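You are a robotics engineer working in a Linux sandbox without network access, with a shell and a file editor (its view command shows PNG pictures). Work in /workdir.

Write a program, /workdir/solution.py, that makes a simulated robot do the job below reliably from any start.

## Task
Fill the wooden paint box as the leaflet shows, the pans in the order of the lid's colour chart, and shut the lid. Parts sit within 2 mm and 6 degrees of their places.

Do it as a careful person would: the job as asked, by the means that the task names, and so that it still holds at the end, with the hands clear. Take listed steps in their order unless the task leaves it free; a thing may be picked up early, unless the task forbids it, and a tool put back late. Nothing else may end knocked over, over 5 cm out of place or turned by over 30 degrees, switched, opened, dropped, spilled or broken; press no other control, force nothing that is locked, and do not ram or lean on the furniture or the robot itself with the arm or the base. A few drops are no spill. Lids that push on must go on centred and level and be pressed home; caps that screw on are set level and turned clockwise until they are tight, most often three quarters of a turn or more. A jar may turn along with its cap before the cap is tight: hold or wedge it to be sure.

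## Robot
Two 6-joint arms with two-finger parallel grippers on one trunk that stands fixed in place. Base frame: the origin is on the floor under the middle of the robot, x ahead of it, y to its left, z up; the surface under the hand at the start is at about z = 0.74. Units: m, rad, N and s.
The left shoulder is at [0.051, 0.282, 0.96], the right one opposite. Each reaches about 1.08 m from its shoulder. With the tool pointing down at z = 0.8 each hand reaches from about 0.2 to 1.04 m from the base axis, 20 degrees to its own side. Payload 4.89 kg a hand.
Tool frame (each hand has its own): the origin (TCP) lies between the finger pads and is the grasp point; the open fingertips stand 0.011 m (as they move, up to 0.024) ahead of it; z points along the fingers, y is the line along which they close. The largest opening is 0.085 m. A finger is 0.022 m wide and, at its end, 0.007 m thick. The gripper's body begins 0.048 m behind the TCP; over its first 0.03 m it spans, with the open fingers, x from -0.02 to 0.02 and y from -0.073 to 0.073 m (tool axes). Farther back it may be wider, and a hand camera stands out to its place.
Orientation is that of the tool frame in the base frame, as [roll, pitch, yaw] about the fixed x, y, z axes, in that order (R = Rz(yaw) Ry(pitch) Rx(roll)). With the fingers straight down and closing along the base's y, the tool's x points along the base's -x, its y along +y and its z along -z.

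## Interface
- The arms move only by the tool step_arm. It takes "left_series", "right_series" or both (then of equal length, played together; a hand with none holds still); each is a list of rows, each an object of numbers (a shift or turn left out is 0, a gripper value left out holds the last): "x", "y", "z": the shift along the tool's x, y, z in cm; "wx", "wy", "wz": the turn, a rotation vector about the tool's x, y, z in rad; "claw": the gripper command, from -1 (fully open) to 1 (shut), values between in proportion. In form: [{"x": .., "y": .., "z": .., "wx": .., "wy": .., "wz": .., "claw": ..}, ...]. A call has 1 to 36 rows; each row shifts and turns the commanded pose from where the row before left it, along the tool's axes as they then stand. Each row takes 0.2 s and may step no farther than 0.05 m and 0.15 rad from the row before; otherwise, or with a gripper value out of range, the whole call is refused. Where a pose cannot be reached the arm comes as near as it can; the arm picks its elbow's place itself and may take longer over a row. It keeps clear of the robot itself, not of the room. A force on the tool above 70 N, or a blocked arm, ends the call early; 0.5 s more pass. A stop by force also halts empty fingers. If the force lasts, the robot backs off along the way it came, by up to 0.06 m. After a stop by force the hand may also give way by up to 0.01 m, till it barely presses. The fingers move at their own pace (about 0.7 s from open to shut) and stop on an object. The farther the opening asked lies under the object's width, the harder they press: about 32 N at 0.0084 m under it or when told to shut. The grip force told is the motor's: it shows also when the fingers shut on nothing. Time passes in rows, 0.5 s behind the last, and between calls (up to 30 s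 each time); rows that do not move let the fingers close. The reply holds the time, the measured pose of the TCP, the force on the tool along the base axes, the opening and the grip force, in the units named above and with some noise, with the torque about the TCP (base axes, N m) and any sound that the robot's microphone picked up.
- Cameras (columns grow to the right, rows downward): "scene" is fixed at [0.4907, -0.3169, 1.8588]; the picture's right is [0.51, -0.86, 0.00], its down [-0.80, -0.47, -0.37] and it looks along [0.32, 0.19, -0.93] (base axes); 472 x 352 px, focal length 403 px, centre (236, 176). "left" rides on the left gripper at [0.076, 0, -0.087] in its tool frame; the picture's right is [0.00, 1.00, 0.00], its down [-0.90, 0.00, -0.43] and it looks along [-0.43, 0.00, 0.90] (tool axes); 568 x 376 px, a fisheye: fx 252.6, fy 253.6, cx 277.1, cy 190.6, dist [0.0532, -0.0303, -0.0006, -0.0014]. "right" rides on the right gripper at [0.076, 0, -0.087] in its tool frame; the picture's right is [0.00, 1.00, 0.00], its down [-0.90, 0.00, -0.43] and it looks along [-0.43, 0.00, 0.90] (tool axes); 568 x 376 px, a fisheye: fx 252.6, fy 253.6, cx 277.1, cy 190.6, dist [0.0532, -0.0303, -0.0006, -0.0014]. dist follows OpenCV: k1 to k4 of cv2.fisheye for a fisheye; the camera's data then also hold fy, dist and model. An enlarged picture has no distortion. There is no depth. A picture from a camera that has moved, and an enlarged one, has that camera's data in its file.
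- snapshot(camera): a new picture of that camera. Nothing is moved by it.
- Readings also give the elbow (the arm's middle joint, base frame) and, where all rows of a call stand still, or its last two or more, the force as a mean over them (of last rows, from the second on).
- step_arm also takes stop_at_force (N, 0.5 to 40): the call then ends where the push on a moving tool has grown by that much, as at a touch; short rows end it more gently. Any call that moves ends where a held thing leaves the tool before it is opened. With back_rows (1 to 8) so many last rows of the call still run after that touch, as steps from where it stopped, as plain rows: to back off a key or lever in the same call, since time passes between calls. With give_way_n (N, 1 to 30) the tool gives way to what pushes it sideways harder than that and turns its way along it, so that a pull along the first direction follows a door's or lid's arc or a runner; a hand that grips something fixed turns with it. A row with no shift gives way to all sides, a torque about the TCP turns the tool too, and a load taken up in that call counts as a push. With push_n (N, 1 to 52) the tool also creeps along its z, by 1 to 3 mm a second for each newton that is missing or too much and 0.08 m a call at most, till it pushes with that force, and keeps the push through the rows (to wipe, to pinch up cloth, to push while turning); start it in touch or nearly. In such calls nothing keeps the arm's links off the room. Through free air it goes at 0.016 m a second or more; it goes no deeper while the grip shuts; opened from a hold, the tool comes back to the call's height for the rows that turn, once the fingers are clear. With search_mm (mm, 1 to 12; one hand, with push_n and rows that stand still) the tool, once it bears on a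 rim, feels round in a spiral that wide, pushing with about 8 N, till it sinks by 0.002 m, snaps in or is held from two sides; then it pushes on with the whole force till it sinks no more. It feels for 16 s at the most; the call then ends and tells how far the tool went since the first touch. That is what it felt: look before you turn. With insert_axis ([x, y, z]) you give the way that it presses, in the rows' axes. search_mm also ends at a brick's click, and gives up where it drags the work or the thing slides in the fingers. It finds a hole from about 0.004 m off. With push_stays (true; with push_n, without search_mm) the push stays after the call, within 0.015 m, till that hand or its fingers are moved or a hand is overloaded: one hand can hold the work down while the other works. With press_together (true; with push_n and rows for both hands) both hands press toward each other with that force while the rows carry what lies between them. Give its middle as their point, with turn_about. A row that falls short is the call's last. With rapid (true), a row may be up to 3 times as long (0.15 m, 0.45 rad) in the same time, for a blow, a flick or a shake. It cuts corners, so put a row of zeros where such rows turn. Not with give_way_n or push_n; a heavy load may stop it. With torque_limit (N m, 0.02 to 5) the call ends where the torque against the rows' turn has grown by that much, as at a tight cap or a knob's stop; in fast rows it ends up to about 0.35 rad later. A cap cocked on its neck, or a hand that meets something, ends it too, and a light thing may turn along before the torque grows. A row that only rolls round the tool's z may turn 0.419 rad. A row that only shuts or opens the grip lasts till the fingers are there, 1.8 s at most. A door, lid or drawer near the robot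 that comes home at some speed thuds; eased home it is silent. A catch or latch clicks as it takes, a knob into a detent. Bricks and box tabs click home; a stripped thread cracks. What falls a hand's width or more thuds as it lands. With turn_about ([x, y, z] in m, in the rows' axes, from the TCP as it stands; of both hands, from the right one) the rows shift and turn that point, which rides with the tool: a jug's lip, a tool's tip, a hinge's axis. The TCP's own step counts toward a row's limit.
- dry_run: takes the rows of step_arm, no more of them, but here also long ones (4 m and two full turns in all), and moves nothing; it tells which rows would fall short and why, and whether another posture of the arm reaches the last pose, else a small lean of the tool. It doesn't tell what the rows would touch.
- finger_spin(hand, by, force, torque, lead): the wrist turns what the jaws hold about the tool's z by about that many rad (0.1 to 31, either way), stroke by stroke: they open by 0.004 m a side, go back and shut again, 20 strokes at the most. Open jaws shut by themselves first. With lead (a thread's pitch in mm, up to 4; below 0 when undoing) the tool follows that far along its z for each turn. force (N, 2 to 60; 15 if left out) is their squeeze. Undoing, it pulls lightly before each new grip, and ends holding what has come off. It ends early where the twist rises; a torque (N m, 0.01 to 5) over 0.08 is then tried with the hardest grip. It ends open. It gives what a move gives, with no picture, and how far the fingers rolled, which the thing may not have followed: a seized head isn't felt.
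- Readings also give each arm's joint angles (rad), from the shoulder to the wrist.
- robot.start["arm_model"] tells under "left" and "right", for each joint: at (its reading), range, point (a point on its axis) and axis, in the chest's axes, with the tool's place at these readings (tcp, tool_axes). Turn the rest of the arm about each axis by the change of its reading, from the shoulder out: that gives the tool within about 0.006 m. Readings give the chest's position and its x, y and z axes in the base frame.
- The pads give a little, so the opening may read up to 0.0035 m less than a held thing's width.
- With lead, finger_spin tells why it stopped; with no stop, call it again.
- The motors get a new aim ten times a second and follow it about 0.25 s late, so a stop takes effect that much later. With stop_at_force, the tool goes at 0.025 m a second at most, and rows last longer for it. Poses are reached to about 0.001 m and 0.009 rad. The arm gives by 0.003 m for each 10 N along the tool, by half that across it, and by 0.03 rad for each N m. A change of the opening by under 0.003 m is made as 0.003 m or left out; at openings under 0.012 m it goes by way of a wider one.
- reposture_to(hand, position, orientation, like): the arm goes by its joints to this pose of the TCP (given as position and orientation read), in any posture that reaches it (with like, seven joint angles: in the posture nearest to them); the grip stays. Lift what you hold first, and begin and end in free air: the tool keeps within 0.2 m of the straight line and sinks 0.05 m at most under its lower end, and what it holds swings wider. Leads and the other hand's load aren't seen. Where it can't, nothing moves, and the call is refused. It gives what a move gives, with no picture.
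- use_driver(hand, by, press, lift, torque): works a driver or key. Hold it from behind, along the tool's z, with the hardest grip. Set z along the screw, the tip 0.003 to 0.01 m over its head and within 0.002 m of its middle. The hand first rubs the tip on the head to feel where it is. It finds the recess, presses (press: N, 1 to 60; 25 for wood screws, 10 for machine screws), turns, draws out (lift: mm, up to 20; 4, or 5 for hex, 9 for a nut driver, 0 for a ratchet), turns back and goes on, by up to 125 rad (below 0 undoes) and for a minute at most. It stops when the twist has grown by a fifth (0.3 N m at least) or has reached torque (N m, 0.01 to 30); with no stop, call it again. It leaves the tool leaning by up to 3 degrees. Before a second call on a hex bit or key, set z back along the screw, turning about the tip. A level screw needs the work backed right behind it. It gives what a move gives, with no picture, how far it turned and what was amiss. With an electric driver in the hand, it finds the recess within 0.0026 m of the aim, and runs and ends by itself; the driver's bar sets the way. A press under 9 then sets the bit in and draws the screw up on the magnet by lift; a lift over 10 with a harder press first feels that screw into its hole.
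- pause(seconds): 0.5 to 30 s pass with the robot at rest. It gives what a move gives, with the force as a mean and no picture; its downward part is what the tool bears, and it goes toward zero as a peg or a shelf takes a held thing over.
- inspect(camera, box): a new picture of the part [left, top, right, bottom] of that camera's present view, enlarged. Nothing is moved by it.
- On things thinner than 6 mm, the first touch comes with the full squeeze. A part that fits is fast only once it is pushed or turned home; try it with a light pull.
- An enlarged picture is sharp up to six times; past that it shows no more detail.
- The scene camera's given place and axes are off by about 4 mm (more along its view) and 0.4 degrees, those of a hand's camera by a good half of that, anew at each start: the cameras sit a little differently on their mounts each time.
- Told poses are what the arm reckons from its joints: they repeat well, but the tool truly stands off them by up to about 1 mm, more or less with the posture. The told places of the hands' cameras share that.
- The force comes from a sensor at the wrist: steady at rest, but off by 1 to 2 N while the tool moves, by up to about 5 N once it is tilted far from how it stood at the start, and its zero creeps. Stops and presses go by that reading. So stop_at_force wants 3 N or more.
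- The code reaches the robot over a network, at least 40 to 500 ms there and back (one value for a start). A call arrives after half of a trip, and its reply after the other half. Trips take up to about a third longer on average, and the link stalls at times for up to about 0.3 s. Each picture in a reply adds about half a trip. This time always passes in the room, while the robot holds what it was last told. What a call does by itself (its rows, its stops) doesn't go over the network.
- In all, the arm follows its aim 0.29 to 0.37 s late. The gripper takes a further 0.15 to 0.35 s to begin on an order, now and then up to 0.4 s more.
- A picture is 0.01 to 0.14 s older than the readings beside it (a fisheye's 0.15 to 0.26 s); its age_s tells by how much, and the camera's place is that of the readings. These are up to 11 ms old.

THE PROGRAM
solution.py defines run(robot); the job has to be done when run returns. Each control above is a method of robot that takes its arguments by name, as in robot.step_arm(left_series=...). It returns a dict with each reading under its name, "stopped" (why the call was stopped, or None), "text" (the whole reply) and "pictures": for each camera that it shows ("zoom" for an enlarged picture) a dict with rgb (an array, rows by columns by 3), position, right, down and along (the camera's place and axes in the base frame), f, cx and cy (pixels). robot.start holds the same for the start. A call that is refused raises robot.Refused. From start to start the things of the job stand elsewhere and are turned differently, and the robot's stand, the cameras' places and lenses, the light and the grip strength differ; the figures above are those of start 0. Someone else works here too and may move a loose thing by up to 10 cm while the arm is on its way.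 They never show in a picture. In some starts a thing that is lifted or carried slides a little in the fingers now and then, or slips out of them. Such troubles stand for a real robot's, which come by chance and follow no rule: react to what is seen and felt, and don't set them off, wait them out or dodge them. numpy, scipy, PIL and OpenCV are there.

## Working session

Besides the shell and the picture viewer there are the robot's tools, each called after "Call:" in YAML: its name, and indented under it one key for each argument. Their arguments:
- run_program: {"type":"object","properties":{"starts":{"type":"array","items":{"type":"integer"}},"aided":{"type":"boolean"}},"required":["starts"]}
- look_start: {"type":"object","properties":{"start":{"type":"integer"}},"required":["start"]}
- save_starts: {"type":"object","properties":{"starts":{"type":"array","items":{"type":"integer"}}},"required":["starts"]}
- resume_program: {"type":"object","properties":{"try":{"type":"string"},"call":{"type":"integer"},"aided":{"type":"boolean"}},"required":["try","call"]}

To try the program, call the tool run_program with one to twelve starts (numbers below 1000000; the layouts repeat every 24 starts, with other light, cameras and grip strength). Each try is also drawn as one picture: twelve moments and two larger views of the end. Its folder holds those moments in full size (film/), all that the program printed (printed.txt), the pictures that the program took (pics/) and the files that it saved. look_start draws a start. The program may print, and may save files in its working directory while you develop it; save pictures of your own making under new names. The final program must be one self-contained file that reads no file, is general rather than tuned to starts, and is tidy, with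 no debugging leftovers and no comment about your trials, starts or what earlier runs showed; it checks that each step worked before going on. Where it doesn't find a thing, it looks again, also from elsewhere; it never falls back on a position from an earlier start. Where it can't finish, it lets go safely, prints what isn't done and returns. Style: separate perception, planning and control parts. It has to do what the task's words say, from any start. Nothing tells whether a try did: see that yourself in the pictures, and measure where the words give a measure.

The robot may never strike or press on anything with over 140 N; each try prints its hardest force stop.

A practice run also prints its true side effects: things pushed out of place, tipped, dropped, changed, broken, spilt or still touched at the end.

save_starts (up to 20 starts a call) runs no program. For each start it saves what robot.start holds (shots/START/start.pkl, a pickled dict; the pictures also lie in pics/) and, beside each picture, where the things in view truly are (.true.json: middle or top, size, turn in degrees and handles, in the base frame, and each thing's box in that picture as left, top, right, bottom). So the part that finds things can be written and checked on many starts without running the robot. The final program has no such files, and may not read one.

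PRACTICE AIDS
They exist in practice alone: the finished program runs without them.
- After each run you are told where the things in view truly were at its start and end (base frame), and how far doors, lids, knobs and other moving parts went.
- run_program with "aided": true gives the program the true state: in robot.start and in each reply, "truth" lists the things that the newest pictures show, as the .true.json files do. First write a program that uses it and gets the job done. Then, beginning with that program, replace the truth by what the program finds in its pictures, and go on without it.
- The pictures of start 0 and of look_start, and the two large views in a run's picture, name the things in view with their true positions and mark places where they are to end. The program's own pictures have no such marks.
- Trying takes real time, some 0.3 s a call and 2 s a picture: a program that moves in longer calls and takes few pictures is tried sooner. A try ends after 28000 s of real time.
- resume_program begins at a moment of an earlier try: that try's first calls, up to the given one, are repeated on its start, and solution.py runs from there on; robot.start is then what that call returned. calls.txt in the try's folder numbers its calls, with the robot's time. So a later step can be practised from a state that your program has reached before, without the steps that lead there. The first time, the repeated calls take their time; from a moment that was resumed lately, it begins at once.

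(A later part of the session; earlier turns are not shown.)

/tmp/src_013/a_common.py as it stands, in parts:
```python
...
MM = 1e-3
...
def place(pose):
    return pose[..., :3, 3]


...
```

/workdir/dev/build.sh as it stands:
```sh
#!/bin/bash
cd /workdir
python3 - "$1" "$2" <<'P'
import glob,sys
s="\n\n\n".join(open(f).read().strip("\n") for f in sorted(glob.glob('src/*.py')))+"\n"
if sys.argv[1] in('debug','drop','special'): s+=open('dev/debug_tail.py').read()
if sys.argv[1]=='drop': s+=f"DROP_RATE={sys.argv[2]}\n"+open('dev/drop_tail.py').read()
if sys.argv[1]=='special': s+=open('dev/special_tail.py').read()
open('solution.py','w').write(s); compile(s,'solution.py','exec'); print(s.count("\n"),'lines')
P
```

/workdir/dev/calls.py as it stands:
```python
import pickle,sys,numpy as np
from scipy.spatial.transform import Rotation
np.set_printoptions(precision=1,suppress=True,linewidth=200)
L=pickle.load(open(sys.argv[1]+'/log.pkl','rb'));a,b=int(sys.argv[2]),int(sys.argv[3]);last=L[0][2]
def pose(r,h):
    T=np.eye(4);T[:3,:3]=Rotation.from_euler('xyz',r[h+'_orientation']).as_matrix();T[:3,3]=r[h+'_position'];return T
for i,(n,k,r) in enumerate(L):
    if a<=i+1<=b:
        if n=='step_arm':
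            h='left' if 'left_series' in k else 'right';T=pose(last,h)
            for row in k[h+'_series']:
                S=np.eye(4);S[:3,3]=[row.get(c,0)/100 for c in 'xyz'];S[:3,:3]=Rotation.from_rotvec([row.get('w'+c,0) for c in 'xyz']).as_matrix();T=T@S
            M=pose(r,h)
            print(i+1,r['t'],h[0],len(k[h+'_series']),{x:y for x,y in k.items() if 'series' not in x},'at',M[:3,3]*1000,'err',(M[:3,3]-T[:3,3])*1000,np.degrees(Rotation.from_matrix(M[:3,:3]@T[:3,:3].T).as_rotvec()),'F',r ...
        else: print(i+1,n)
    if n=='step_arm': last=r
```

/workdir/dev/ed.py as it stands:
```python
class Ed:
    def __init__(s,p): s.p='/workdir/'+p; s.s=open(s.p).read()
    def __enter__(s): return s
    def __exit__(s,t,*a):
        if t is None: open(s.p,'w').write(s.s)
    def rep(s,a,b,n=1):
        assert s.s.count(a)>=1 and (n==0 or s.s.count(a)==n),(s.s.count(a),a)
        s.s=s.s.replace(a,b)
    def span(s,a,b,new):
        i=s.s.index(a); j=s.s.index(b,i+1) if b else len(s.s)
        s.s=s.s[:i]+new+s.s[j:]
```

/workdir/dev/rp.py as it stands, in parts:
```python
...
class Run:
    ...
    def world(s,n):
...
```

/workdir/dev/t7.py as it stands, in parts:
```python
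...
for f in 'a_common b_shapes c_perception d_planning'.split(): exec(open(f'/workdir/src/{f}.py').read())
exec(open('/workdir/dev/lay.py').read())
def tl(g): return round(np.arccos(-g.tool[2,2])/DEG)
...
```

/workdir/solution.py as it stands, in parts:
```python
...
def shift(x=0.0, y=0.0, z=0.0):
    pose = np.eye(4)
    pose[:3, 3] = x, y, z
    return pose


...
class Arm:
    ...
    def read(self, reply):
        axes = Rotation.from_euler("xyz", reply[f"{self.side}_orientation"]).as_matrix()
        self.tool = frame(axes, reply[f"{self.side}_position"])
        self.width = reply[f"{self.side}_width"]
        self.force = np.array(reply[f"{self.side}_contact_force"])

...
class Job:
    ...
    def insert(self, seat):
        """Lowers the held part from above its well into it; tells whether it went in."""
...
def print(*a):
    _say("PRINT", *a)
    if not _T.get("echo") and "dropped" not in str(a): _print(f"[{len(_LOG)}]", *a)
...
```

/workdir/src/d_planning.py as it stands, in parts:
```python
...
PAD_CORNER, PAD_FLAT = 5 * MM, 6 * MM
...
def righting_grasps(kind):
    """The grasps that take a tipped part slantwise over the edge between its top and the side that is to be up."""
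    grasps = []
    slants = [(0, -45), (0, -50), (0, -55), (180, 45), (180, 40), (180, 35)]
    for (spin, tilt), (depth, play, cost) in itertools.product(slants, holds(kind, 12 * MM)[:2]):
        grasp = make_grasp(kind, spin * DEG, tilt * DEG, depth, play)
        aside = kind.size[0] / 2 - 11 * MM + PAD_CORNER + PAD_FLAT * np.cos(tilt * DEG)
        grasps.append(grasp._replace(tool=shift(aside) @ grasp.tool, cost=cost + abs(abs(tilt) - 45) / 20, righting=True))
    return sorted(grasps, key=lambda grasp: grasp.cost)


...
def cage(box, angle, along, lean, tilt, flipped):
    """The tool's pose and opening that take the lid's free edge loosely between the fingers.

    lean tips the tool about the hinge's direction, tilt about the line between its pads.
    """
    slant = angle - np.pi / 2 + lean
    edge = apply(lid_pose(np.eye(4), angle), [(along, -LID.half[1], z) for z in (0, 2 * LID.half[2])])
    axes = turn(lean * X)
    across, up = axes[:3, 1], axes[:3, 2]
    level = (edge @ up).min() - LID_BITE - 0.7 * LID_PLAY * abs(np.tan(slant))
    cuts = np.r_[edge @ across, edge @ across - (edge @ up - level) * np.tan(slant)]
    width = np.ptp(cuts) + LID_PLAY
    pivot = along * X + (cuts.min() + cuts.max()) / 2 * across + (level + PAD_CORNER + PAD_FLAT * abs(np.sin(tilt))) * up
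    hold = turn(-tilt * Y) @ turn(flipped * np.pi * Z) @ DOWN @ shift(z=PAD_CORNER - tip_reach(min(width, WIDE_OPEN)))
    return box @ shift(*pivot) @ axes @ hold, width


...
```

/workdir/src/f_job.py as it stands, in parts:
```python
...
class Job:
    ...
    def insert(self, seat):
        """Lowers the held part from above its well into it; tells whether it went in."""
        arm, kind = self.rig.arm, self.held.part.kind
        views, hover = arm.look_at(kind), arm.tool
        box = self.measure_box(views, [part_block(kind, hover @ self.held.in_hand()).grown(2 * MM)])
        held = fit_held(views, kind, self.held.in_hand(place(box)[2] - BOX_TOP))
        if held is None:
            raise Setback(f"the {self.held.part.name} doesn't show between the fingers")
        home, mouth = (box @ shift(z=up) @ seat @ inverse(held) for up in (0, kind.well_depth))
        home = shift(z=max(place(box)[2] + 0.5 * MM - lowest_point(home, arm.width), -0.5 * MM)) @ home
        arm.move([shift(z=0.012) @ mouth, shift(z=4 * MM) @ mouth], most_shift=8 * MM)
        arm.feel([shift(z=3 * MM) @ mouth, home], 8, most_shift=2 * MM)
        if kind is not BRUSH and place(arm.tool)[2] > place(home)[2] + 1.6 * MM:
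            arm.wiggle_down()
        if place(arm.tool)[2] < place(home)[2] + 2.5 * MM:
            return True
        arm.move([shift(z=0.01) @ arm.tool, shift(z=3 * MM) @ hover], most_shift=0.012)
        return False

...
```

```bash
cd /workdir && python3 dev/t5.py runs/018_* runs/012_* | grep "WIG" | cut -c1-140; python3 dev/t5.py runs/018_* runs/012_* | grep -c err
```

```text
blue l t  0 rise-0.4 hz 0.3 p-0.1 err[-0.1 -0.5  4.1] F[-0.   0.8 -1.2] WIG [ 1.3 -0.4  0.6]
pink l t -0 rise 0.5 hz-0.3 p 0.4 err[-0.3  0.5  4.8] F[-0.2 -1.8  0.6] WIG [-1.5 -0.1  0.7]
purp r t -0 rise-0.2 hz-2.2 p 0.2 err[-0.1 -0.4  5.3] F[0.2 0.8 1.3] WIG [0.4 0.6 0.7]
blac l t -0 rise 0.6 hz-0.2 p-0.4 err[0.2 0.4 4.2] F[ 0.3 -0.7  1.2] WIG [ 0.3 -1.1 -0.2]
wax r t  0 rise 0.4 hz 0.2 p 0.2 err[-0.7 -0.5  3.1] F[2.2 0.4 4.2] WIG [ 0.4  0.2 -0.3]
oran r t  5 rise-0.3 hz 0.1 p-0.0 err[-0.5 -0.   4.9] F[0.4 0.3 0.4] WIG [ 1.2 -0.5  0.8]
pink l t -0 rise-0.5 hz-0.4 p-0.2 err[-0.2  0.3  3.8] F[-3.4  0.3  1.4] WIG [0.9 0.3 0.3]
purp l t  0 rise-1.1 hz 0.4 p-0.0 err[0.2 0.2 5.6] F[ 0.5 -0.4  0.3] WIG [ 0.9 -0.1  0.8]
wax l t 10 rise-0.7 hz 0.7 p-0.2 err[-0.   0.2  3.2] F[-1.  -0.2 -1.2] WIG [ 0.2 -0.   0.4]
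yell l t  0 rise-0.9 hz 0.3 p 0.0 err[-0.6  0.   4.6] F[-0.3  0.5 -0.8] WIG [-1.4  2.2  0.7]
red r t  0 rise 0.0 hz 0.2 p 0.1 err[-0.4  0.3  5. ] F[1.  0.5 0.7] WIG [ 0.6 -0.6  0.3]
teal l t  0 rise-0.9 hz 0.0 p-0.1 err[-0.8 -0.4  6.2] F[ 0.4 -0.2 -0.2] WIG [-0.3 -0.   1.8]
purp r t 20 rise-0.2 hz 0.2 p-0.1 err[-0.6 -0.2  5. ] F[0.1 0.4 0.8] WIG [0.8 1.1 0.6]
brow r t -0 rise 0.1 hz 0.8 p-0.1 err[ 0.3 -0.4  4.8] F[-0.  -0.1 -0.3] WIG [1.1 0.7 0.6]
blue r t -0 rise 0.4 hz-0.4 p-0.3 err[-0.6  0.1  3.2] F[ 0.9  0.8 -0.7] WIG [-0.2 -1.6 -0.6]
yell l t  0 rise-0.2 hz-0.4 p-0.0 err[-0.4  0.5  4.8] F[-0.1  0.1  1.4] WIG [ 1.3 -1.4  0.2]
pink l t  0 rise-0.5 hz-2.1 p 0.2 err[ 0.2 -0.1  5. ] F[ 0.6 -0.1 -0.6] WIG [ 0.8 -0.1  0.7]
pink r t 10 rise-0.8 hz-0.2 p-0.1 err[-0.2  0.   4. ] F[-0.3  0.4 -0.9] WIG [-0.2  0.   0.2]
gree r t -1 rise-1.3 hz-0.2 p-0.3 err[-0.3  0.6  4.8] F[ 3.1 -0.7  6.4] WIG [ 0.4 -0.3  0.2]
red r t 20 rise-0.3 hz 0.2 p-0.0 err[-0.4  0.3  4.9] F[ 0.5  0.5 -1.4] WIG [ 0.1 -0.1  0.2]
pink l t 25 rise-0.5 hz 0.4 p 0.3 err[ 0.1 -0.7  4.7] F[2.1 1.7 7.1] WIG [ 1.2 -0.3  1.3]
blue r t -0 rise-0.3 hz 0.1 p 0.1 err[-0.1 -0.3  4.8] F[ 0.5 -0.2 -0.6] WIG [ 1.  -1.2  1.1]
teal r t -1 rise-0.6 hz-3.3 p-0.7 err[0.1 0.2 4.9] F[ 0.  -0.1 -0.1] WIG [0.  0.5 0.8]
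oran r t -0 rise-0.2 hz-0.5 p-0.2 err[-0.3  0.2  6.5] F[1.5 0.1 0.2] WIG [ 0.6 -1.1  2.9]
brus r t -0 rise-0.1 hz-0.4 p-0.3 err[0.2 0.4 1.8] F[-1.1  0.6  2.6] WIG [-1.8 -3.3  0.6]
210
```

```bash
cd /workdir && dev/build.sh && awk 'length>120{print FILENAME":"FNR": "length}' src/*.py; python3 -m pyflakes solution.py 2>&1 | head; python3 - <<'E'
import re,ast,collections
s=open('/workdir/solution.py').read()
c=collections.Counter(re.findall(r'[A-Za-z_]\w*',s))
t=ast.parse(s)
for n in ast.walk(t):
    if isinstance(n,(ast.FunctionDef,ast.ClassDef)) and c[n.name]<2: print('unused',n.name)
    if isinstance(n,ast.Name) and isinstance(n.ctx,ast.Store) and c[n.id]<2: print('unused',n.id)
    if isinstance(n,ast.FunctionDef):
        names={m.id for m in ast.walk(n) if isinstance(m,ast.Name) and isinstance(m.ctx,ast.Load)}
        for a in n.args.args:
            if a.arg not in names and a.arg!='self': print('unused arg',n.name,a.arg)
        for m in ast.walk(n):
            if isinstance(m,ast.Name) and isinstance(m.ctx,ast.Store) and m.id not in names and m.id!='_': print('unused local',n.name,m.id)
E
cat > /tmp/e.py <<'E'
import sys; sys.path.insert(0,'/workdir/dev')
from ed import Ed
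with Ed('src/d_planning.py') as e:
    e.rep('''        grasps.append(grasp._replace(tool=shift(aside) @ grasp.tool, cost=cost + abs(abs(tilt) - 45) / 20, righting=True))
''','''        cost += abs(abs(tilt) - 45) / 20
        grasps.append(grasp._replace(tool=shift(aside) @ grasp.tool, cost=cost, righting=True))
''')
    e.rep('''    pivot = along * X + (cuts.min() + cuts.max()) / 2 * across + (level + PAD_CORNER + PAD_FLAT * abs(np.sin(tilt))) * up
''','''    height = level + PAD_CORNER + PAD_FLAT * abs(np.sin(tilt))
    pivot = along * X + (cuts.min() + cuts.max()) / 2 * across + height * up
''')
E
python3 /tmp/e.py; dev/build.sh debug
```

```text
2115 lines
src/d_planning.py:265: 122
src/d_planning.py:467: 121
python3.13: No module named pyflakes
unused arg box_outline eye
unused arg face_outline eye
unused arg leaflet_outline eye
unused run
2209 lines
```

Call:
run_program:
  starts: [120,121,123,124,130,133,134,135,138,141,142,143]

```text
start 120: the program ran to its end; ended at 759 s after 288 calls; force stops 0; side effects: none; picture: runs/019_start120/film.png
truly, at the start (base frame, m): wooden paint box middle [0.873, -0.013, 0.751], turned 20.0 degrees; large green pan middle [0.679, 0.326, 0.748], turned 79.0 degrees; large red pan middle [0.681, 0.19, 0.748], turned -14.0 degrees; large blue pan middle [0.8, 0.231, 0.748], turned 87.0 degrees; large yellow pan middle [0.887, 0.157, 0.748], turned -62.0 degrees; large black pan middle [0.973, 0.22, 0.748], turned 80.0 degrees; large pink pan middle [0.687, 0.093, 0.748], turned -158.0 degrees; large brown pan middle [0.722, -0.333, 0.748], turned 88.0 degrees; large teal pan middle [0.825, -0.301, 0.748], turned 108.0 degrees; large orange pan middle [0.682, -0.245, 0.748], turned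 -155.0 degrees; large purple pan middle [0.765, -0.175, 0.748], turned -64.0 degrees; steel water cup middle [0.695, -0.059, 0.751], turned -178.0 degrees; white wax block middle [0.94, 0.341, 0.747], turned -109.0 degrees; travel brush middle [0.909, -0.276, 0.747], turned 153.0 degrees; paint box lid middle [0.824, 0.122, 0.824], turned to 125.0 degrees (shut 0.0, open 125.0)
truly, at the end (base frame, m): wooden paint box middle [0.877, -0.007, 0.751], turned 20.0 degrees; large green pan middle [0.854, -0.031, 0.763], turned 20.0 degrees; large red pan middle [0.833, 0.028, 0.763], turned 20.0 degrees; large blue pan middle [0.796, -0.051, 0.763], turned -160.0 degrees; large yellow pan middle [0.775, 0.007, 0.763], turned 20.0 degrees; large black pan middle [0.912, -0.01, 0.763], turned -160.0 degrees; large pink pan middle [0.862, 0.039, 0.763], turned -160.0 degrees; large brown pan middle [0.883, -0.02, 0.763], turned -160.0 degrees; large teal pan middle [0.825, -0.041, 0.763], turned -161.0 degrees; large orange pan middle [0.804, 0.017, 0.763], turned -160.0 degrees; large purple pan middle [0.891, 0.049, 0.763], turned 20.0 degrees; steel water cup middle [0.94, 0.064, 0.761], turned -25.0 degrees; white wax block middle [0.96, 0.008, 0.764], turned -160.0 degrees; travel brush middle [0.898, -0.065, 0.765], turned -94.0 degrees
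truly, parts that move: paint box lid turns from 0 (shut) to 125 (open) degrees: 125 at the start, -0 to 125 on the way, -0 at the end
[154] Trying again: the box isn't where it was.
[289] The box is filled and shut.
cpu 69s sim 759s calls 289

start 121: the program ran to its end; ended at 546 s after 245 calls; force stops 0; side effects: none; picture: runs/019_start121/film.png
truly, at the start (base frame, m): wooden paint box middle [0.803, -0.18, 0.751], turned -87.0 degrees; large green pan middle [0.715, 0.171, 0.748], turned 95.0 degrees; large red pan middle [1.009, -0.075, 0.748], turned -83.0 degrees; large blue pan middle [0.654, -0.151, 0.748], turned -173.0 degrees; large yellow pan middle [0.667, 0.016, 0.748], turned -84.0 degrees; large black pan middle [0.628, -0.067, 0.748], turned 13.0 degrees; large pink pan middle [0.755, -0.009, 0.748], turned -113.0 degrees; large brown pan middle [0.58, -0.198, 0.748], turned 5.0 degrees; large teal pan middle [0.612, -0.456, 0.748], turned -35.0 degrees; large orange pan middle [0.644, -0.281, 0.748], turned 112.0 degrees; large purple pan middle [0.896, -0.426, 0.748], turned 103.0 degrees; steel water cup middle [0.712, -0.435, 0.751], turned -39.0 degrees; white wax block middle [0.782, 0.068, 0.747], turned 175.0 degrees; travel brush middle [0.809, -0.418, 0.747], turned 177.0 degrees
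truly, at the end (base frame, m): wooden paint box middle [0.801, -0.181, 0.751], turned -86.0 degrees; large green pan middle [0.785, -0.152, 0.763], turned 93.0 degrees; large red pan middle [0.847, -0.148, 0.763], turned -86.0 degrees; large blue pan middle [0.781, -0.09, 0.763], turned -86.0 degrees; large yellow pan middle [0.843, -0.086, 0.763], turned -85.0 degrees; large black pan middle [0.789, -0.213, 0.763], turned 93.0 degrees; large pink pan middle [0.849, -0.179, 0.763], turned -86.0 degrees; large brown pan middle [0.787, -0.183, 0.763], turned 94.0 degrees; large teal pan middle [0.783, -0.121, 0.763], turned 93.0 degrees; large orange pan middle [0.845, -0.117, 0.763], turned -86.0 degrees; large purple pan middle [0.851, -0.21, 0.763], turned 94.0 degrees; steel water cup middle [0.852, -0.261, 0.761], turned -21.0 degrees; white wax block middle [0.792, -0.265, 0.764], turned 93.0 degrees; travel brush middle [0.739, -0.184, 0.765], turned 159.0 degrees
truly, parts that move: paint box lid turns from 0 (shut) to 125 (open) degrees: 125 at the start, -0 to 125 on the way, -0 at the end
[111] Trying again: the purple pan isn't where it was.
[246] The box is filled and shut.
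cpu 60s sim 546s calls 246

start 123: the program ran to its end; ended at 775 s after 265 calls; force stops 0; side effects: none; picture: runs/019_start123/film.png
truly, at the start (base frame, m): wooden paint box middle [0.687, 0.058, 0.751], turned 5.0 degrees; large green pan middle [0.793, 0.221, 0.748], turned 49.0 degrees; large red pan middle [0.659, 0.232, 0.748], turned -144.0 degrees; large blue pan middle [0.793, 0.308, 0.748], turned -145.0 degrees; large yellow pan middle [0.621, 0.392, 0.748], turned 96.0 degrees; large black pan middle [0.874, 0.375, 0.748], turned -13.0 degrees; large pink pan middle [1.021, 0.225, 0.748], turned -9.0 degrees; large brown pan middle [0.978, 0.023, 0.748], turned -170.0 degrees; large teal pan middle [0.641, -0.101, 0.748], turned -110.0 degrees; large orange pan middle [0.859, -0.041, 0.748], turned 176.0 degrees; large purple pan middle [0.753, -0.313, 0.748], turned -22.0 degrees; steel water cup middle [0.651, -0.219, 0.751], turned 113.0 degrees; white wax block middle [0.708, 0.361, 0.747], turned 73.0 degrees; travel brush middle [0.768, -0.172, 0.747], turned 170.0 degrees; paint box lid middle [0.674, 0.202, 0.824], turned to 125.0 degrees (shut 0.0, open 125.0); paint box leaflet middle [1.005, -0.308, 0.873], turned -75.0 degrees
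truly, at the end (base frame, m): wooden paint box middle [0.684, 0.058, 0.751], turned 5.0 degrees; large green pan middle [0.655, 0.041, 0.763], turned 6.0 degrees; large black pan middle [0.717, 0.047, 0.763], turned 5.0 degrees; large brown pan middle [0.686, 0.044, 0.763], turned -175.0 degrees; travel brush middle [0.689, -0.004, 0.765], turned -109.0 degrees
truly, parts that move: paint box lid turns from 0 (shut) to 125 (open) degrees: 125 at the start, -0 to 125 on the way, -0 at the end
[60] Trying again: the red pan isn't where it was.
[266] The box is filled and shut.
cpu 123s sim 775s calls 266

start 124: the program ran to its end; ended at 563 s after 254 calls; force stops 0; side effects: none; picture: runs/019_start124/film.png
truly, at the start (base frame, m): wooden paint box middle [0.882, -0.094, 0.751], turned 3.0 degrees; large green pan middle [0.57, 0.205, 0.748], turned -79.0 degrees; large red pan middle [0.779, 0.064, 0.748], turned 82.0 degrees; large blue pan middle [0.639, 0.156, 0.748], turned -96.0 degrees; large black pan middle [0.815, 0.175, 0.748], turned -145.0 degrees; large pink pan middle [0.687, -0.149, 0.748], turned 147.0 degrees; large brown pan middle [0.72, -0.232, 0.748], turned -180.0 degrees; large teal pan middle [0.551, -0.203, 0.748], turned 35.0 degrees; large orange pan middle [0.624, -0.292, 0.748], turned 22.0 degrees; large purple pan middle [0.782, -0.451, 0.748], turned 51.0 degrees; steel water cup middle [0.705, -0.407, 0.751], turned 95.0 degrees; white wax block middle [0.629, 0.032, 0.747], turned 117.0 degrees; travel brush middle [0.801, -0.296, 0.747], turned 146.0 degrees; paint box leaflet middle [1.013, -0.499, 0.873], turned -79.0 degrees; paint box lid middle [0.875, 0.05, 0.824], turned to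 125.0 degrees (shut 0.0, open 125.0)
truly, at the end (base frame, m): wooden paint box middle [0.882, -0.094, 0.751], turned 3.0 degrees; large green pan middle [0.853, -0.11, 0.763], turned -177.0 degrees; large red pan middle [0.85, -0.048, 0.763], turned 3.0 degrees; large blue pan middle [0.792, -0.113, 0.763], turned -177.0 degrees; large yellow pan middle [0.788, -0.051, 0.763], turned 3.0 degrees; large black pan middle [0.915, -0.106, 0.763], turned 3.0 degrees; large pink pan middle [0.881, -0.046, 0.763], turned -177.0 degrees; large brown pan middle [0.884, -0.108, 0.763], turned -177.0 degrees; large teal pan middle [0.822, -0.111, 0.763], turned 3.0 degrees; large orange pan middle [0.819, -0.049, 0.763], turned 3.0 degrees; large purple pan middle [0.912, -0.045, 0.763], turned 4.0 degrees; steel water cup middle [0.963, -0.044, 0.761], turned 143.0 degrees; white wax block middle [0.966, -0.104, 0.764], turned -177.0 degrees; travel brush middle [0.886, -0.157, 0.765], turned -111.0 degrees
truly, parts that move: paint box lid turns from 0 (shut) to 125 (open) degrees: 125 at the start, -0 to 125 on the way, -0 at the end
[255] The box is filled and shut.
cpu 64s sim 563s calls 255

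start 130: the program ran to its end; ended at 704 s after 260 calls; force stops 0; side effects: none; picture: runs/019_start130/film.png
truly, at the start (base frame, m): wooden paint box middle [0.913, 0.057, 0.751], turned -9.0 degrees; large green pan middle [0.712, -0.035, 0.748], turned 154.0 degrees; large red pan middle [0.689, 0.173, 0.748], turned -52.0 degrees; large blue pan middle [0.911, 0.207, 0.748], turned 77.0 degrees; large yellow pan middle [0.564, 0.052, 0.748], turned -136.0 degrees; large black pan middle [0.8, 0.256, 0.748], turned -132.0 degrees; large pink pan middle [0.675, 0.261, 0.748], turned -159.0 degrees; large brown pan middle [0.755, -0.275, 0.748], turned -84.0 degrees; large teal pan middle [0.579, -0.035, 0.748], turned 120.0 degrees; large orange pan middle [0.616, -0.214, 0.748], turned -151.0 degrees; large purple pan middle [0.634, 0.022, 0.748], turned -108.0 degrees; steel water cup middle [0.75, -0.143, 0.751], turned 148.0 degrees; white wax block middle [0.61, -0.092, 0.747], turned -10.0 degrees; travel brush middle [0.848, -0.184, 0.747], turned 137.0 degrees; paint box lid middle [0.936, 0.199, 0.824], turned to 125.0 degrees (shut 0.0, open 125.0)
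truly, at the end (base frame, m): wooden paint box middle [0.913, 0.056, 0.751], turned -9.0 degrees; large green pan middle [0.881, 0.048, 0.763], turned 171.0 degrees; large black pan middle [0.942, 0.038, 0.763], turned 171.0 degrees; large brown pan middle [0.911, 0.043, 0.763], turned -10.0 degrees; large purple pan middle [0.952, 0.099, 0.763], turned -9.0 degrees; steel water cup middle [1.001, 0.089, 0.761], turned 169.0 degrees; white wax block middle [0.993, 0.029, 0.764], turned -9.0 degrees; travel brush middle [0.903, -0.005, 0.765], turned -124.0 degrees
truly, parts that move: paint box lid turns from 0 (shut) to 125 (open) degrees: 125 at the start, -0 to 125 on the way, -0 at the end
[261] The box is filled and shut.
cpu 97s sim 704s calls 261

start 133: the program ran to its end; ended at 561 s after 251 calls; force stops 0; side effects: none; picture: runs/019_start133/film.png
truly, at the start (base frame, m): wooden paint box middle [0.715, -0.064, 0.751], turned -21.0 degrees; large green pan middle [0.67, 0.273, 0.748], turned -131.0 degrees; large red pan middle [0.733, 0.243, 0.748], turned 69.0 degrees; large blue pan middle [0.732, 0.126, 0.748], turned -40.0 degrees; large yellow pan middle [0.949, 0.044, 0.748], turned 156.0 degrees; large black pan middle [0.546, 0.138, 0.748], turned 162.0 degrees; large pink pan middle [0.821, 0.183, 0.748], turned -122.0 degrees; large brown pan middle [0.895, -0.306, 0.748], turned 90.0 degrees; large teal pan middle [0.472, -0.189, 0.748], turned -177.0 degrees; large orange pan middle [0.777, -0.24, 0.748], turned 71.0 degrees; large purple pan middle [0.753, -0.406, 0.748], turned -74.0 degrees; steel water cup middle [0.679, -0.388, 0.751], turned 45.0 degrees; white wax block middle [0.812,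 0.28, 0.747], turned 40.0 degrees; travel brush middle [0.837, -0.33, 0.747], turned 161.0 degrees; paint box lid middle [0.767, 0.07, 0.824], turned to 125.0 degrees (shut 0.0, open 125.0); paint box leaflet middle [1.053, -0.318, 0.873], turned -95.0 degrees
truly, at the end (base frame, m): wooden paint box middle [0.715, -0.064, 0.751], turned -21.0 degrees; large green pan middle [0.681, -0.067, 0.763], turned 159.0 degrees; large black pan middle [0.739, -0.089, 0.763], turned 159.0 degrees; large brown pan middle [0.711, -0.078, 0.763], turned 159.0 degrees; steel water cup middle [0.808, -0.052, 0.761], turned 114.0 degrees; white wax block middle [0.787, -0.108, 0.764], turned -21.0 degrees; travel brush middle [0.693, -0.122, 0.765], turned -136.0 degrees
truly, parts that move: paint box lid turns from 0 (shut) to 125 (open) degrees: 125 at the start, -0 to 125 on the way, -0 at the end
[38] Trying again: the yellow pan isn't where it was.
[252] The box is filled and shut.
cpu 61s sim 561s calls 252

start 134: the program ran to its end; ended at 552 s after 248 calls; force stops 0; side effects: none; picture: runs/019_start134/film.png
truly, at the start (base frame, m): wooden paint box middle [0.92, -0.113, 0.751], turned 12.0 degrees; large green pan middle [0.728, 0.015, 0.748], turned 152.0 degrees; large red pan middle [0.816, 0.148, 0.748], turned -1.0 degrees; large blue pan middle [0.936, 0.03, 0.748], turned 115.0 degrees; large yellow pan middle [0.849, 0.051, 0.748], turned -132.0 degrees; large black pan middle [0.733, 0.122, 0.748], turned 60.0 degrees; large pink pan middle [0.57, -0.02, 0.748], turned -90.0 degrees; large brown pan middle [0.632, -0.156, 0.748], turned -61.0 degrees; large teal pan middle [0.721, -0.311, 0.748], turned -56.0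 degrees; large orange pan middle [0.734, -0.2, 0.748], turned -14.0 degrees; large purple pan middle [0.577, -0.406, 0.748], turned -15.0 degrees; steel water cup middle [0.686, -0.498, 0.751], turned 17.0 degrees; white wax block middle [0.759, 0.183, 0.747], turned -175.0 degrees; travel brush middle [0.794, -0.363, 0.747], turned 139.0 degrees; paint box lid middle [0.89, 0.028, 0.824], turned to 125.0 degrees (shut 0.0, open 125.0)
truly, at the end (base frame, m): wooden paint box middle [0.92, -0.114, 0.751], turned 12.0 degrees; large green pan middle [0.893, -0.133, 0.763], turned 12.0 degrees; large red pan middle [0.88, -0.073, 0.763], turned 12.0 degrees; large blue pan middle [0.833, -0.147, 0.763], turned -168.0 degrees; large yellow pan middle [0.819, -0.085, 0.763], turned -168.0 degrees; large black pan middle [0.954, -0.12, 0.763], turned 12.0 degrees; large pink pan middle [0.911, -0.066, 0.763], turned -168.0 degrees; large brown pan middle [0.924, -0.127, 0.763], turned 12.0 degrees; large teal pan middle [0.863, -0.14, 0.763], turned 12.0 degrees; large orange pan middle [0.85, -0.079, 0.763], turned 12.0 degrees; large purple pan middle [0.941, -0.06, 0.763], turned 12.0 degrees; steel water cup middle [0.991, -0.051, 0.761], turned 52.0 degrees; white wax block middle [1.003, -0.111, 0.764], turned -168.0 degrees; travel brush middle [0.933, -0.174, 0.765], turned -101.0 degrees
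truly, parts that move: paint box lid turns from 0 (shut) to 125 (open) degrees: 125 at the start, -0 to 125 on the way, -0 at the end
[249] The box is filled and shut.
cpu 64s sim 552s calls 249

start 135: the program ran to its end; ended at 625 s after 260 calls; force stops 0; side effects: none; picture: runs/019_start135/film.png
truly, at the start (base frame, m): wooden paint box middle [0.699, -0.112, 0.751], turned 13.0 degrees; large green pan middle [0.986, -0.009, 0.748], turned 137.0 degrees; large red pan middle [0.909, -0.085, 0.748], turned -54.0 degrees; large blue pan middle [0.909, 0.09, 0.748], turned 86.0 degrees; large yellow pan middle [0.604, 0.156, 0.748], turned 102.0 degrees; large black pan middle [0.75, 0.041, 0.748], turned -40.0 degrees; large pink pan middle [0.781, 0.139, 0.748], turned -49.0 degrees; large brown pan middle [0.793, -0.411, 0.748], turned -20.0 degrees; large teal pan middle [0.88, -0.574, 0.748], turned -109.0 degrees; large orange pan middle [0.601, -0.428, 0.748], turned -94.0 degrees; large purple pan middle [0.854, -0.287, 0.748], turned -116.0 degrees; steel water cup middle [0.76, -0.305, 0.751], turned 170.0 degrees; white wax block middle [0.594, 0.075, 0.747], turned -51.0 degrees; travel brush middle [0.843, -0.416, 0.747], turned 152.0 degrees; paint box lid middle [0.667, 0.029, 0.824], turned to 125.0 degrees (shut 0.0, open 125.0)
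truly, at the end (base frame, m): wooden paint box middle [0.69, -0.111, 0.751], turned 12.0 degrees; large green pan middle [0.664, -0.132, 0.763], turned -168.0 degrees; large red pan middle [0.65, -0.071, 0.763], turned 12.0 degrees; large yellow pan middle [0.59, -0.083, 0.763], turned -168.0 degrees; large black pan middle [0.724, -0.118, 0.763], turned 12.0 degrees; large pink pan middle [0.681, -0.064, 0.763], turned 12.0 degrees; large brown pan middle [0.694, -0.125, 0.763], turned 12.0 degrees; large teal pan middle [0.633, -0.138, 0.763], turned 12.0 degrees; large orange pan middle [0.62, -0.077, 0.763], turned 12.0 degrees; large purple pan middle [0.711, -0.058, 0.763], turned -168.0 degrees; steel water cup middle [0.762, -0.05, 0.761], turned -102.0 degrees; white wax block middle [0.774, -0.108, 0.764], turned 11.0 degrees; travel brush middle [0.703, -0.172, 0.765], turned -103.0 degrees
truly, parts that move: paint box lid turns from 0 (shut) to 125 (open) degrees: 125 at the start, -0 to 125 on the way, -0 at the end
[261] The box is filled and shut.
cpu 69s sim 625s calls 261

start 138: the program ran to its end; ended at 619 s after 277 calls; force stops 0; side effects: none; picture: runs/019_start138/film.png
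truly, at the start (base frame, m): wooden paint box middle [0.795, 0.032, 0.751], turned -7.0 degrees; large green pan middle [0.584, 0.076, 0.748], turned -10.0 degrees; large red pan middle [0.761, 0.202, 0.748], turned 129.0 degrees; large blue pan middle [1.004, 0.222, 0.748], turned -40.0 degrees; large yellow pan middle [0.693, 0.28, 0.748], turned -167.0 degrees; large black pan middle [0.92, 0.24, 0.748], turned 49.0 degrees; large pink pan middle [0.761, 0.277, 0.748], turned -140.0 degrees; large brown pan middle [0.613, -0.148, 0.748], turned -155.0 degrees; large teal pan middle [0.588, -0.033, 0.748], turned 139.0 degrees; large orange pan middle [0.725, -0.298, 0.748], turned 102.0 degrees; large purple pan middle [0.627, -0.251, 0.748], turned 169.0 degrees; steel water cup middle [0.887, -0.309, 0.751], turned 78.0 degrees; white wax block middle [0.879, 0.171, 0.747], turned -113.0 degrees; travel brush middle [0.771, -0.166, 0.747], turned 131.0 degrees; paint box lid middle [0.813, 0.176, 0.824], turned to 125.0 degrees (shut 0.0, open 125.0)
truly, at the end (base frame, m): wooden paint box middle [0.792, 0.032, 0.751], turned -7.0 degrees; large green pan middle [0.76, 0.022, 0.763], turned -7.0 degrees; large black pan middle [0.822, 0.014, 0.763], turned -7.0 degrees; large brown pan middle [0.791, 0.018, 0.763], turned 173.0 degrees; white wax block middle [0.872, 0.007, 0.764], turned -8.0 degrees; travel brush middle [0.785, -0.03, 0.765], turned -121.0 degrees
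truly, parts that move: paint box lid turns from 0 (shut) to 125 (open) degrees: 125 at the start, -0 to 125 on the way, -0 at the end
[278] The box is filled and shut.
cpu 65s sim 619s calls 278

start 141: the program ran to its end; ended at 610 s after 261 calls; force stops 0; side effects: none; picture: runs/019_start141/film.png
truly, at the start (base frame, m): wooden paint box middle [0.811, -0.052, 0.751], turned 87.0 degrees; large green pan middle [0.655, -0.044, 0.748], turned -13.0 degrees; large red pan middle [0.865, 0.175, 0.748], turned 88.0 degrees; large blue pan middle [0.682, 0.083, 0.748], turned 2.0 degrees; large yellow pan middle [0.688, 0.192, 0.748], turned -151.0 degrees; large black pan middle [0.7, 0.283, 0.748], turned -118.0 degrees; large pink pan middle [0.805, 0.215, 0.748], turned -43.0 degrees; large brown pan middle [0.879, -0.231, 0.748], turned -100.0 degrees; large teal pan middle [0.57, -0.344, 0.748], turned -112.0 degrees; large orange pan middle [0.791, -0.464, 0.748], turned 80.0 degrees; large purple pan middle [0.631, -0.314, 0.748], turned 122.0 degrees; steel water cup middle [0.582, -0.164, 0.751], turned 149.0 degrees; white wax block middle [0.571, 0.163, 0.747], turned -128.0 degrees; travel brush middle [0.797, -0.346, 0.747], turned 121.0 degrees; paint box lid middle [0.667, -0.045, 0.824], turned to 125.0 degrees (shut 0.0, open 125.0); paint box leaflet middle [1.037, -0.362, 0.873], turned -89.0 degrees
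truly, at the end (base frame, m): wooden paint box middle [0.809, -0.053, 0.751], turned 87.0 degrees; large green pan middle [0.822, -0.083, 0.763], turned 87.0 degrees; large red pan middle [0.76, -0.08, 0.763], turned -92.0 degrees; large blue pan middle [0.819, -0.145, 0.763], turned 87.0 degrees; large yellow pan middle [0.757, -0.143, 0.763], turned -93.0 degrees; large black pan middle [0.824, -0.021, 0.763], turned 87.0 degrees; large pink pan middle [0.761, -0.05, 0.763], turned -93.0 degrees; large brown pan middle [0.823, -0.052, 0.763], turned -93.0 degrees; large teal pan middle [0.82, -0.114, 0.763], turned -93.0 degrees; large orange pan middle [0.758, -0.112, 0.763], turned -93.0 degrees; large purple pan middle [0.762, -0.019, 0.763], turned -93.0 degrees; steel water cup middle [0.766, 0.032, 0.761], turned -138.0 degrees; white wax block middle [0.826, 0.029, 0.764], turned -92.0 degrees; travel brush middle [0.87, -0.055, 0.765], turned -27.0 degrees
truly, parts that move: paint box lid turns from 0 (shut) to 125 (open) degrees: 125 at the start, -0 to 125 on the way, -0 at the end
[59] Trying again: the red pan isn't where it was.
[262] The box is filled and shut.
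cpu 70s sim 610s calls 262

start 142: the program ran to its end; ended at 639 s after 277 calls; force stops 0; side effects: none; picture: runs/019_start142/film.png
truly, at the start (base frame, m): wooden paint box middle [0.732, -0.038, 0.751], turned -16.0 degrees; large green pan middle [0.534, -0.133, 0.748], turned 104.0 degrees; large red pan middle [0.702, 0.172, 0.748], turned -35.0 degrees; large blue pan middle [0.916, 0.085, 0.748], turned 40.0 degrees; large yellow pan middle [0.871, 0.238, 0.748], turned -12.0 degrees; large black pan middle [0.8, 0.131, 0.748], turned 96.0 degrees; large pink pan middle [0.98, 0.127, 0.748], turned 61.0 degrees; large brown pan middle [0.764, -0.457, 0.748], turned -75.0 degrees; large teal pan middle [0.591, -0.326, 0.748], turned 50.0 degrees; large orange pan middle [0.635, -0.214, 0.748], turned -142.0 degrees; large purple pan middle [0.908, -0.031, 0.748], turned -57.0 degrees; steel water cup middle [0.721, -0.395, 0.751], turned -166.0 degrees; white wax block middle [0.816, -0.242, 0.747], turned -94.0 degrees; travel brush middle [0.718, -0.265, 0.747], turned 141.0 degrees; paint box lid middle [0.772, 0.101, 0.824], turned to 125.0 degrees (shut 0.0, open 125.0)
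truly, at the end (base frame, m): wooden paint box middle [0.731, -0.045, 0.751], turned -15.0 degrees; large green pan middle [0.699, -0.051, 0.763], turned 165.0 degrees; large black pan middle [0.759, -0.067, 0.763], turned 165.0 degrees; large brown pan middle [0.729, -0.059, 0.763], turned -15.0 degrees; white wax block middle [0.808, -0.08, 0.764], turned 165.0 degrees; travel brush middle [0.716, -0.105, 0.765], turned -129.0 degrees
truly, parts that move: paint box lid turns from 0 (shut) to 125 (open) degrees: 125 at the start, -0 to 125 on the way, -0 at the end
[176] Trying again: the green pan isn't where it was.
[278] The box is filled and shut.
cpu 65s sim 639s calls 278

start 143: the program ran to its end; ended at 663 s after 268 calls; force stops 0; side effects: none; picture: runs/019_start143/film.png
truly, at the start (base frame, m): wooden paint box middle [0.859, 0.105, 0.751], turned 22.0 degrees; large green pan middle [0.775, -0.131, 0.748], turned 34.0 degrees; large red pan middle [0.666, 0.308, 0.748], turned -156.0 degrees; large blue pan middle [0.918, 0.273, 0.748], turned -94.0 degrees; large yellow pan middle [0.813, 0.311, 0.748], turned 92.0 degrees; large black pan middle [0.563, 0.18, 0.748], turned -16.0 degrees; large pink pan middle [0.592, 0.329, 0.748], turned -140.0 degrees; large brown pan middle [0.693, -0.242, 0.748], turned -30.0 degrees; large teal pan middle [0.715, -0.128, 0.748], turned 81.0 degrees; large orange pan middle [0.826, -0.203, 0.748], turned 166.0 degrees; large purple pan middle [0.577, -0.209, 0.748], turned 152.0 degrees; steel water cup middle [0.778, -0.304, 0.751], turned -68.0 degrees; white wax block middle [0.65, 0.004, 0.747], turned 111.0 degrees; travel brush middle [0.933, -0.211, 0.747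], turned 152.0 degrees; paint box lid middle [0.805, 0.239, 0.824], turned to 125.0 degrees (shut 0.0, open 125.0)
truly, at the end (base frame, m): wooden paint box middle [0.859, 0.105, 0.751], turned 22.0 degrees; large green pan middle [0.836, 0.081, 0.763], turned 22.0 degrees; large black pan middle [0.894, 0.104, 0.763], turned 22.0 degrees; large brown pan middle [0.865, 0.093, 0.763], turned 22.0 degrees; steel water cup middle [0.919, 0.179, 0.761], turned 43.0 degrees; white wax block middle [0.941, 0.123, 0.764], turned -158.0 degrees; travel brush middle [0.882, 0.048, 0.765], turned -93.0 degrees
truly, parts that move: paint box lid turns from 0 (shut) to 125 (open) degrees: 125 at the start, -0 to 125 on the way, -0 at the end
[47] Trying again: the fingers didn't get the yellow pan.
[49] Trying again: the yellow pan isn't where it was.
[269] The box is filled and shut.
cpu 104s sim 663s calls 269
```

```bash
cd /workdir; ls runs/019_start120 ; t(){ awk -F'[][ ]' -v a=$2 -v b=$3 '$2>=a && $2<=b' runs/$1/trace.txt | cut -c1-200; echo; }; t 019_start120 138 172; python3 dev/calls.py runs/019_start120 146 156; t 019_start123 56 80; t 019_start143 40 70
```

```text
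calls.txt
film
film.png
log.pkl
pics
printed.txt
solution.py
trace.txt
[140 344s] distinct green pan 680.1,326.3,748.0@79.1 q766
[140 344s] PICK green pan left tilt 10 w38 o50 
[146 360s] fit_box sup 0.86 0.86 (0.3 -0.1 0.2 | -0.0 0.0 -0.2) 873.0,-14.4,762.2@19.8
[146 360s] fit_held sup 0.89 0.89 max 0.89 (0.1 0.0 0.4 | -0.0 0.0 -0.3)
[149 376s] wiggle_down the left tool went since the first touch: [0.0066, 0.009, 0.0]
[149 376s] RELEASE off (-9.3 6.7 1.6 | 0.0 -0.2 -0.4) w 38.0 F [-1.9  0.6  6.7]
[152 380s] fit_box sup 0.17 0.51 None
[152 380s] SEARCH_BOX PRINT
[154 383s] find_box 879.4,-5.9,762.0@20.2
[154 383s] PRINT Trying again: the box isn't where it was.
[157 398s] distinct teal pan 826.3,-39.5,763.0@19.9 q777; green pan 855.7,-28.5,763.0@20.4 q765
[159 401s] distinct teal pan 826.2,-39.4,763.0@19.9 q785; green pan 855.6,-28.4,763.0@20.4 q770; brown pan 879.6,-19.7,763.0@20.1 q430
[159 401s] PICK green pan right tilt 5 w38 o50 
[165 412s] fit_box sup 0.87 0.87 (0.1 0.8 -0.5 | 0.1 -0.0 0.1) 879.2,-5.1,761.5@20.3
[165 412s] fit_held sup 0.95 0.95 max 0.95 (0.1 0.0 -0.1 | 0.0 -0.3 -0.3)
[167 418s] STOP row 9 (right hand): the force on the tool changed by as muc
[168 425s] STOP row 3 (right hand): it sank and bears again, or is held fro
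[168 425s] wiggle_down the right tool went since the first touch: [-0.0015, -0.0027, -0.0043] / stopped in row 3 (right hand): it sank and bears again, or is held from two sides; the commanded pose is
[168 425s] RELEASE off (1.8 -1.4 -1.0 | 0.2 -0.4 0.1) w 38.0 F [-0.6 -0.3  1.2]
[171 428s] fit_box sup 0.89 0.89 (-1.5 -1.2 -0.6 | 0.0 0.0 -0.3) 878.1,-6.8,761.4@20.0
[171 428s] fit_seated green pan True sup 1.00 (-0.1 -0.2 0.0 | -0.0 -0.0 0.2)

146 inspect
147 363.4 l 6 {} at [846.1 -39.7 796.9] err [-0.5 -0.9  0.2] [0.3 0.  0. ] F [-0.5, 0.4, -0.5] w 0.038 25.9 
148 366.0 l 8 {'stop_at_force': 8} at [846.6 -38.3 790.7] err [0.  0.5 4. ] [-0.2 -0.1  0.1] F [-2.5, 1.1, 5.5] w 0.038 25.5 
149 375.8 l 3 {'push_n': 10, 'search_mm': 3, 'insert_axis': [0.17509277691431824, 0.0035371464468525633, 0.9845455845553553]} at [853.2 -29.3 786.8] err [ 6.6  9.  -3.9] [ 0.1 -0.1  0.1] F [-1.9, 0.6, 6.7] w 0.038 25.6 
150 377.8 l 1 {} at [853.2 -29.3 786.9] err [0.  0.  0.1] [0. 0. 0.] F [0.1, 0.4, -0.8] w 0.0461 0.1 
151 379.8 l 5 {} at [852.8 -29.3 812. ] err [-0.4  0.  -4.9] [0. 0. 0.] F [0.0, 0.8, -0.5] w 0.0461 0.0 
152 inspect
153 382.8 l 6 {} at [844.6 -32.9 862.4] err [ 0.1 -0.6  1.2] [0. 0. 0.] F [0.2, 0.6, -0.7] w 0.0461 0.1 
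154 snapshot
155 393.0 l 22 {} at [ 399.   418.1 1001.4] err [-1.2 -2.2  1.9] [0.2 0.3 0.4] F [0.2, 0.2, -0.1] w 0.0461 0.1 
156 397.9 r 19 {} at [850.3 -38.8 833.7] err [ 0.7 -1.2  0.9] [ 0.1 -0.1 -0.5] F [-0.2, -0.5, 0.8] w 0.05 0.1 
[57 145s] fit_box sup 0.88 0.88 (-0.1 -0.1 -0.3 | 0.1 -0.0 0.0) 687.6,58.6,761.7@5.3
[57 145s] fit_seated orange pan True sup 1.00 (0.2 0.4 0.0 | -0.0 0.0 0.5)
[60 157s] distinct 
[60 157s] PRINT Trying again: the red pan isn't where it was.
[60 157s] SEARCH red pan [0.658 0.23  0.748]
[62 163s] distinct wax block 706.5,360.7,747.0@72.8 q435; blue pan 793.5,307.6,748.0@35.1 q288; black pan 873.8,374.5,748.0@167.2 q221
[62 163s] distinct None 703.0,357.0,770.0@163.6 q1
[68 179s] find_fallen sup 0.33 0.34 max 0.90 None
[74 225s] find_fallen sup 0.75 0.80 max 0.82 [26. 38. 16.] q0.82 730.5,225.0,749.5@31.3 tilt 5
[74 225s] search 730.5,225.0,749.5@31.3
[74 225s] LEAD_LID 125 -> 82
[80 270s] lid_angle 81.93072797062739 sup 0.70 0.70 max 0.71

[40 105s] distinct yellow pan 813.5,311.7,748.0@91.6 q403; blue pan 918.1,273.2,748.0@85.1 q384; red pan 666.2,308.4,748.0@24.2 q295; black pan 562.5,181.0,748.0@163.2 q240; pink pan 592.0,330.0,748.0
[40 105s] search 918.1,273.2,748.0@85.1
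[42 111s] distinct yellow pan 813.5,311.4,748.0@91.3 q505
[42 111s] PICK yellow pan left tilt 25 w38 o50 
[47 121s] PRINT Trying again: the fingers didn't get the yellow pan.
[49 123s] distinct 
[49 123s] PRINT Trying again: the yellow pan isn't where it was.
[49 123s] SEARCH yellow pan [0.814 0.311 0.748]
[55 136s] find_fallen sup 0.18 0.72 max 0.76 [26. 38. 16.] q0.72 719.4,314.5,748.0@89.1 tilt 0
[55 136s] search 719.4,314.5,748.0@89.1
[58 166s] distinct yellow pan 719.5,314.0,748.0@89.4 q762
[58 166s] PICK yellow pan left tilt 25 w38 o50 
[64 183s] fit_box sup 1.00 1.00 (0.7 0.2 -0.5 | -0.0 -0.0 0.0) 858.8,105.2,761.5@21.7
[64 183s] fit_held sup 0.87 0.88 max 0.89 (0.0 0.1 -0.5 | -0.0 -0.1 -0.1)
[66 188s] RELEASE off (0.7 0.4 0.1 | 0.1 0.2 -0.1) w 37.8 F [1.5 1.9 1.2]
[69 191s] fit_box sup 0.95 0.95 (-0.2 0.1 -0.5 | -0.0 -0.0 0.0) 858.6,105.2,761.5@21.7
[69 191s] fit_seated yellow pan True sup 1.00 (-0.3 0.3 -0.0 | -0.0 -0.0 0.0)
```

```bash
cd /workdir && cat > /tmp/e.py <<'E'
import sys; sys.path.insert(0,'/workdir/dev')
from ed import Ed
with Ed('src/f_job.py') as e:
    e.rep('''        """Lowers the held part from above its well into it; tells whether it went in."""''',
          '''        """Lowers the held part from above its well into it, which may drag the box; tells whether it went in."""''')
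    e.rep('''        if place(arm.tool)[2] < place(home)[2] + 2.5 * MM:
            return True
''','''        x, y, above = place(arm.tool) - place(home)
        if above < 2.5 * MM:
            self.world.box = shift(x, y) @ self.world.box
            return True
''')
E
python3 /tmp/e.py; dev/build.sh debug
```

```text
2211 lines
```

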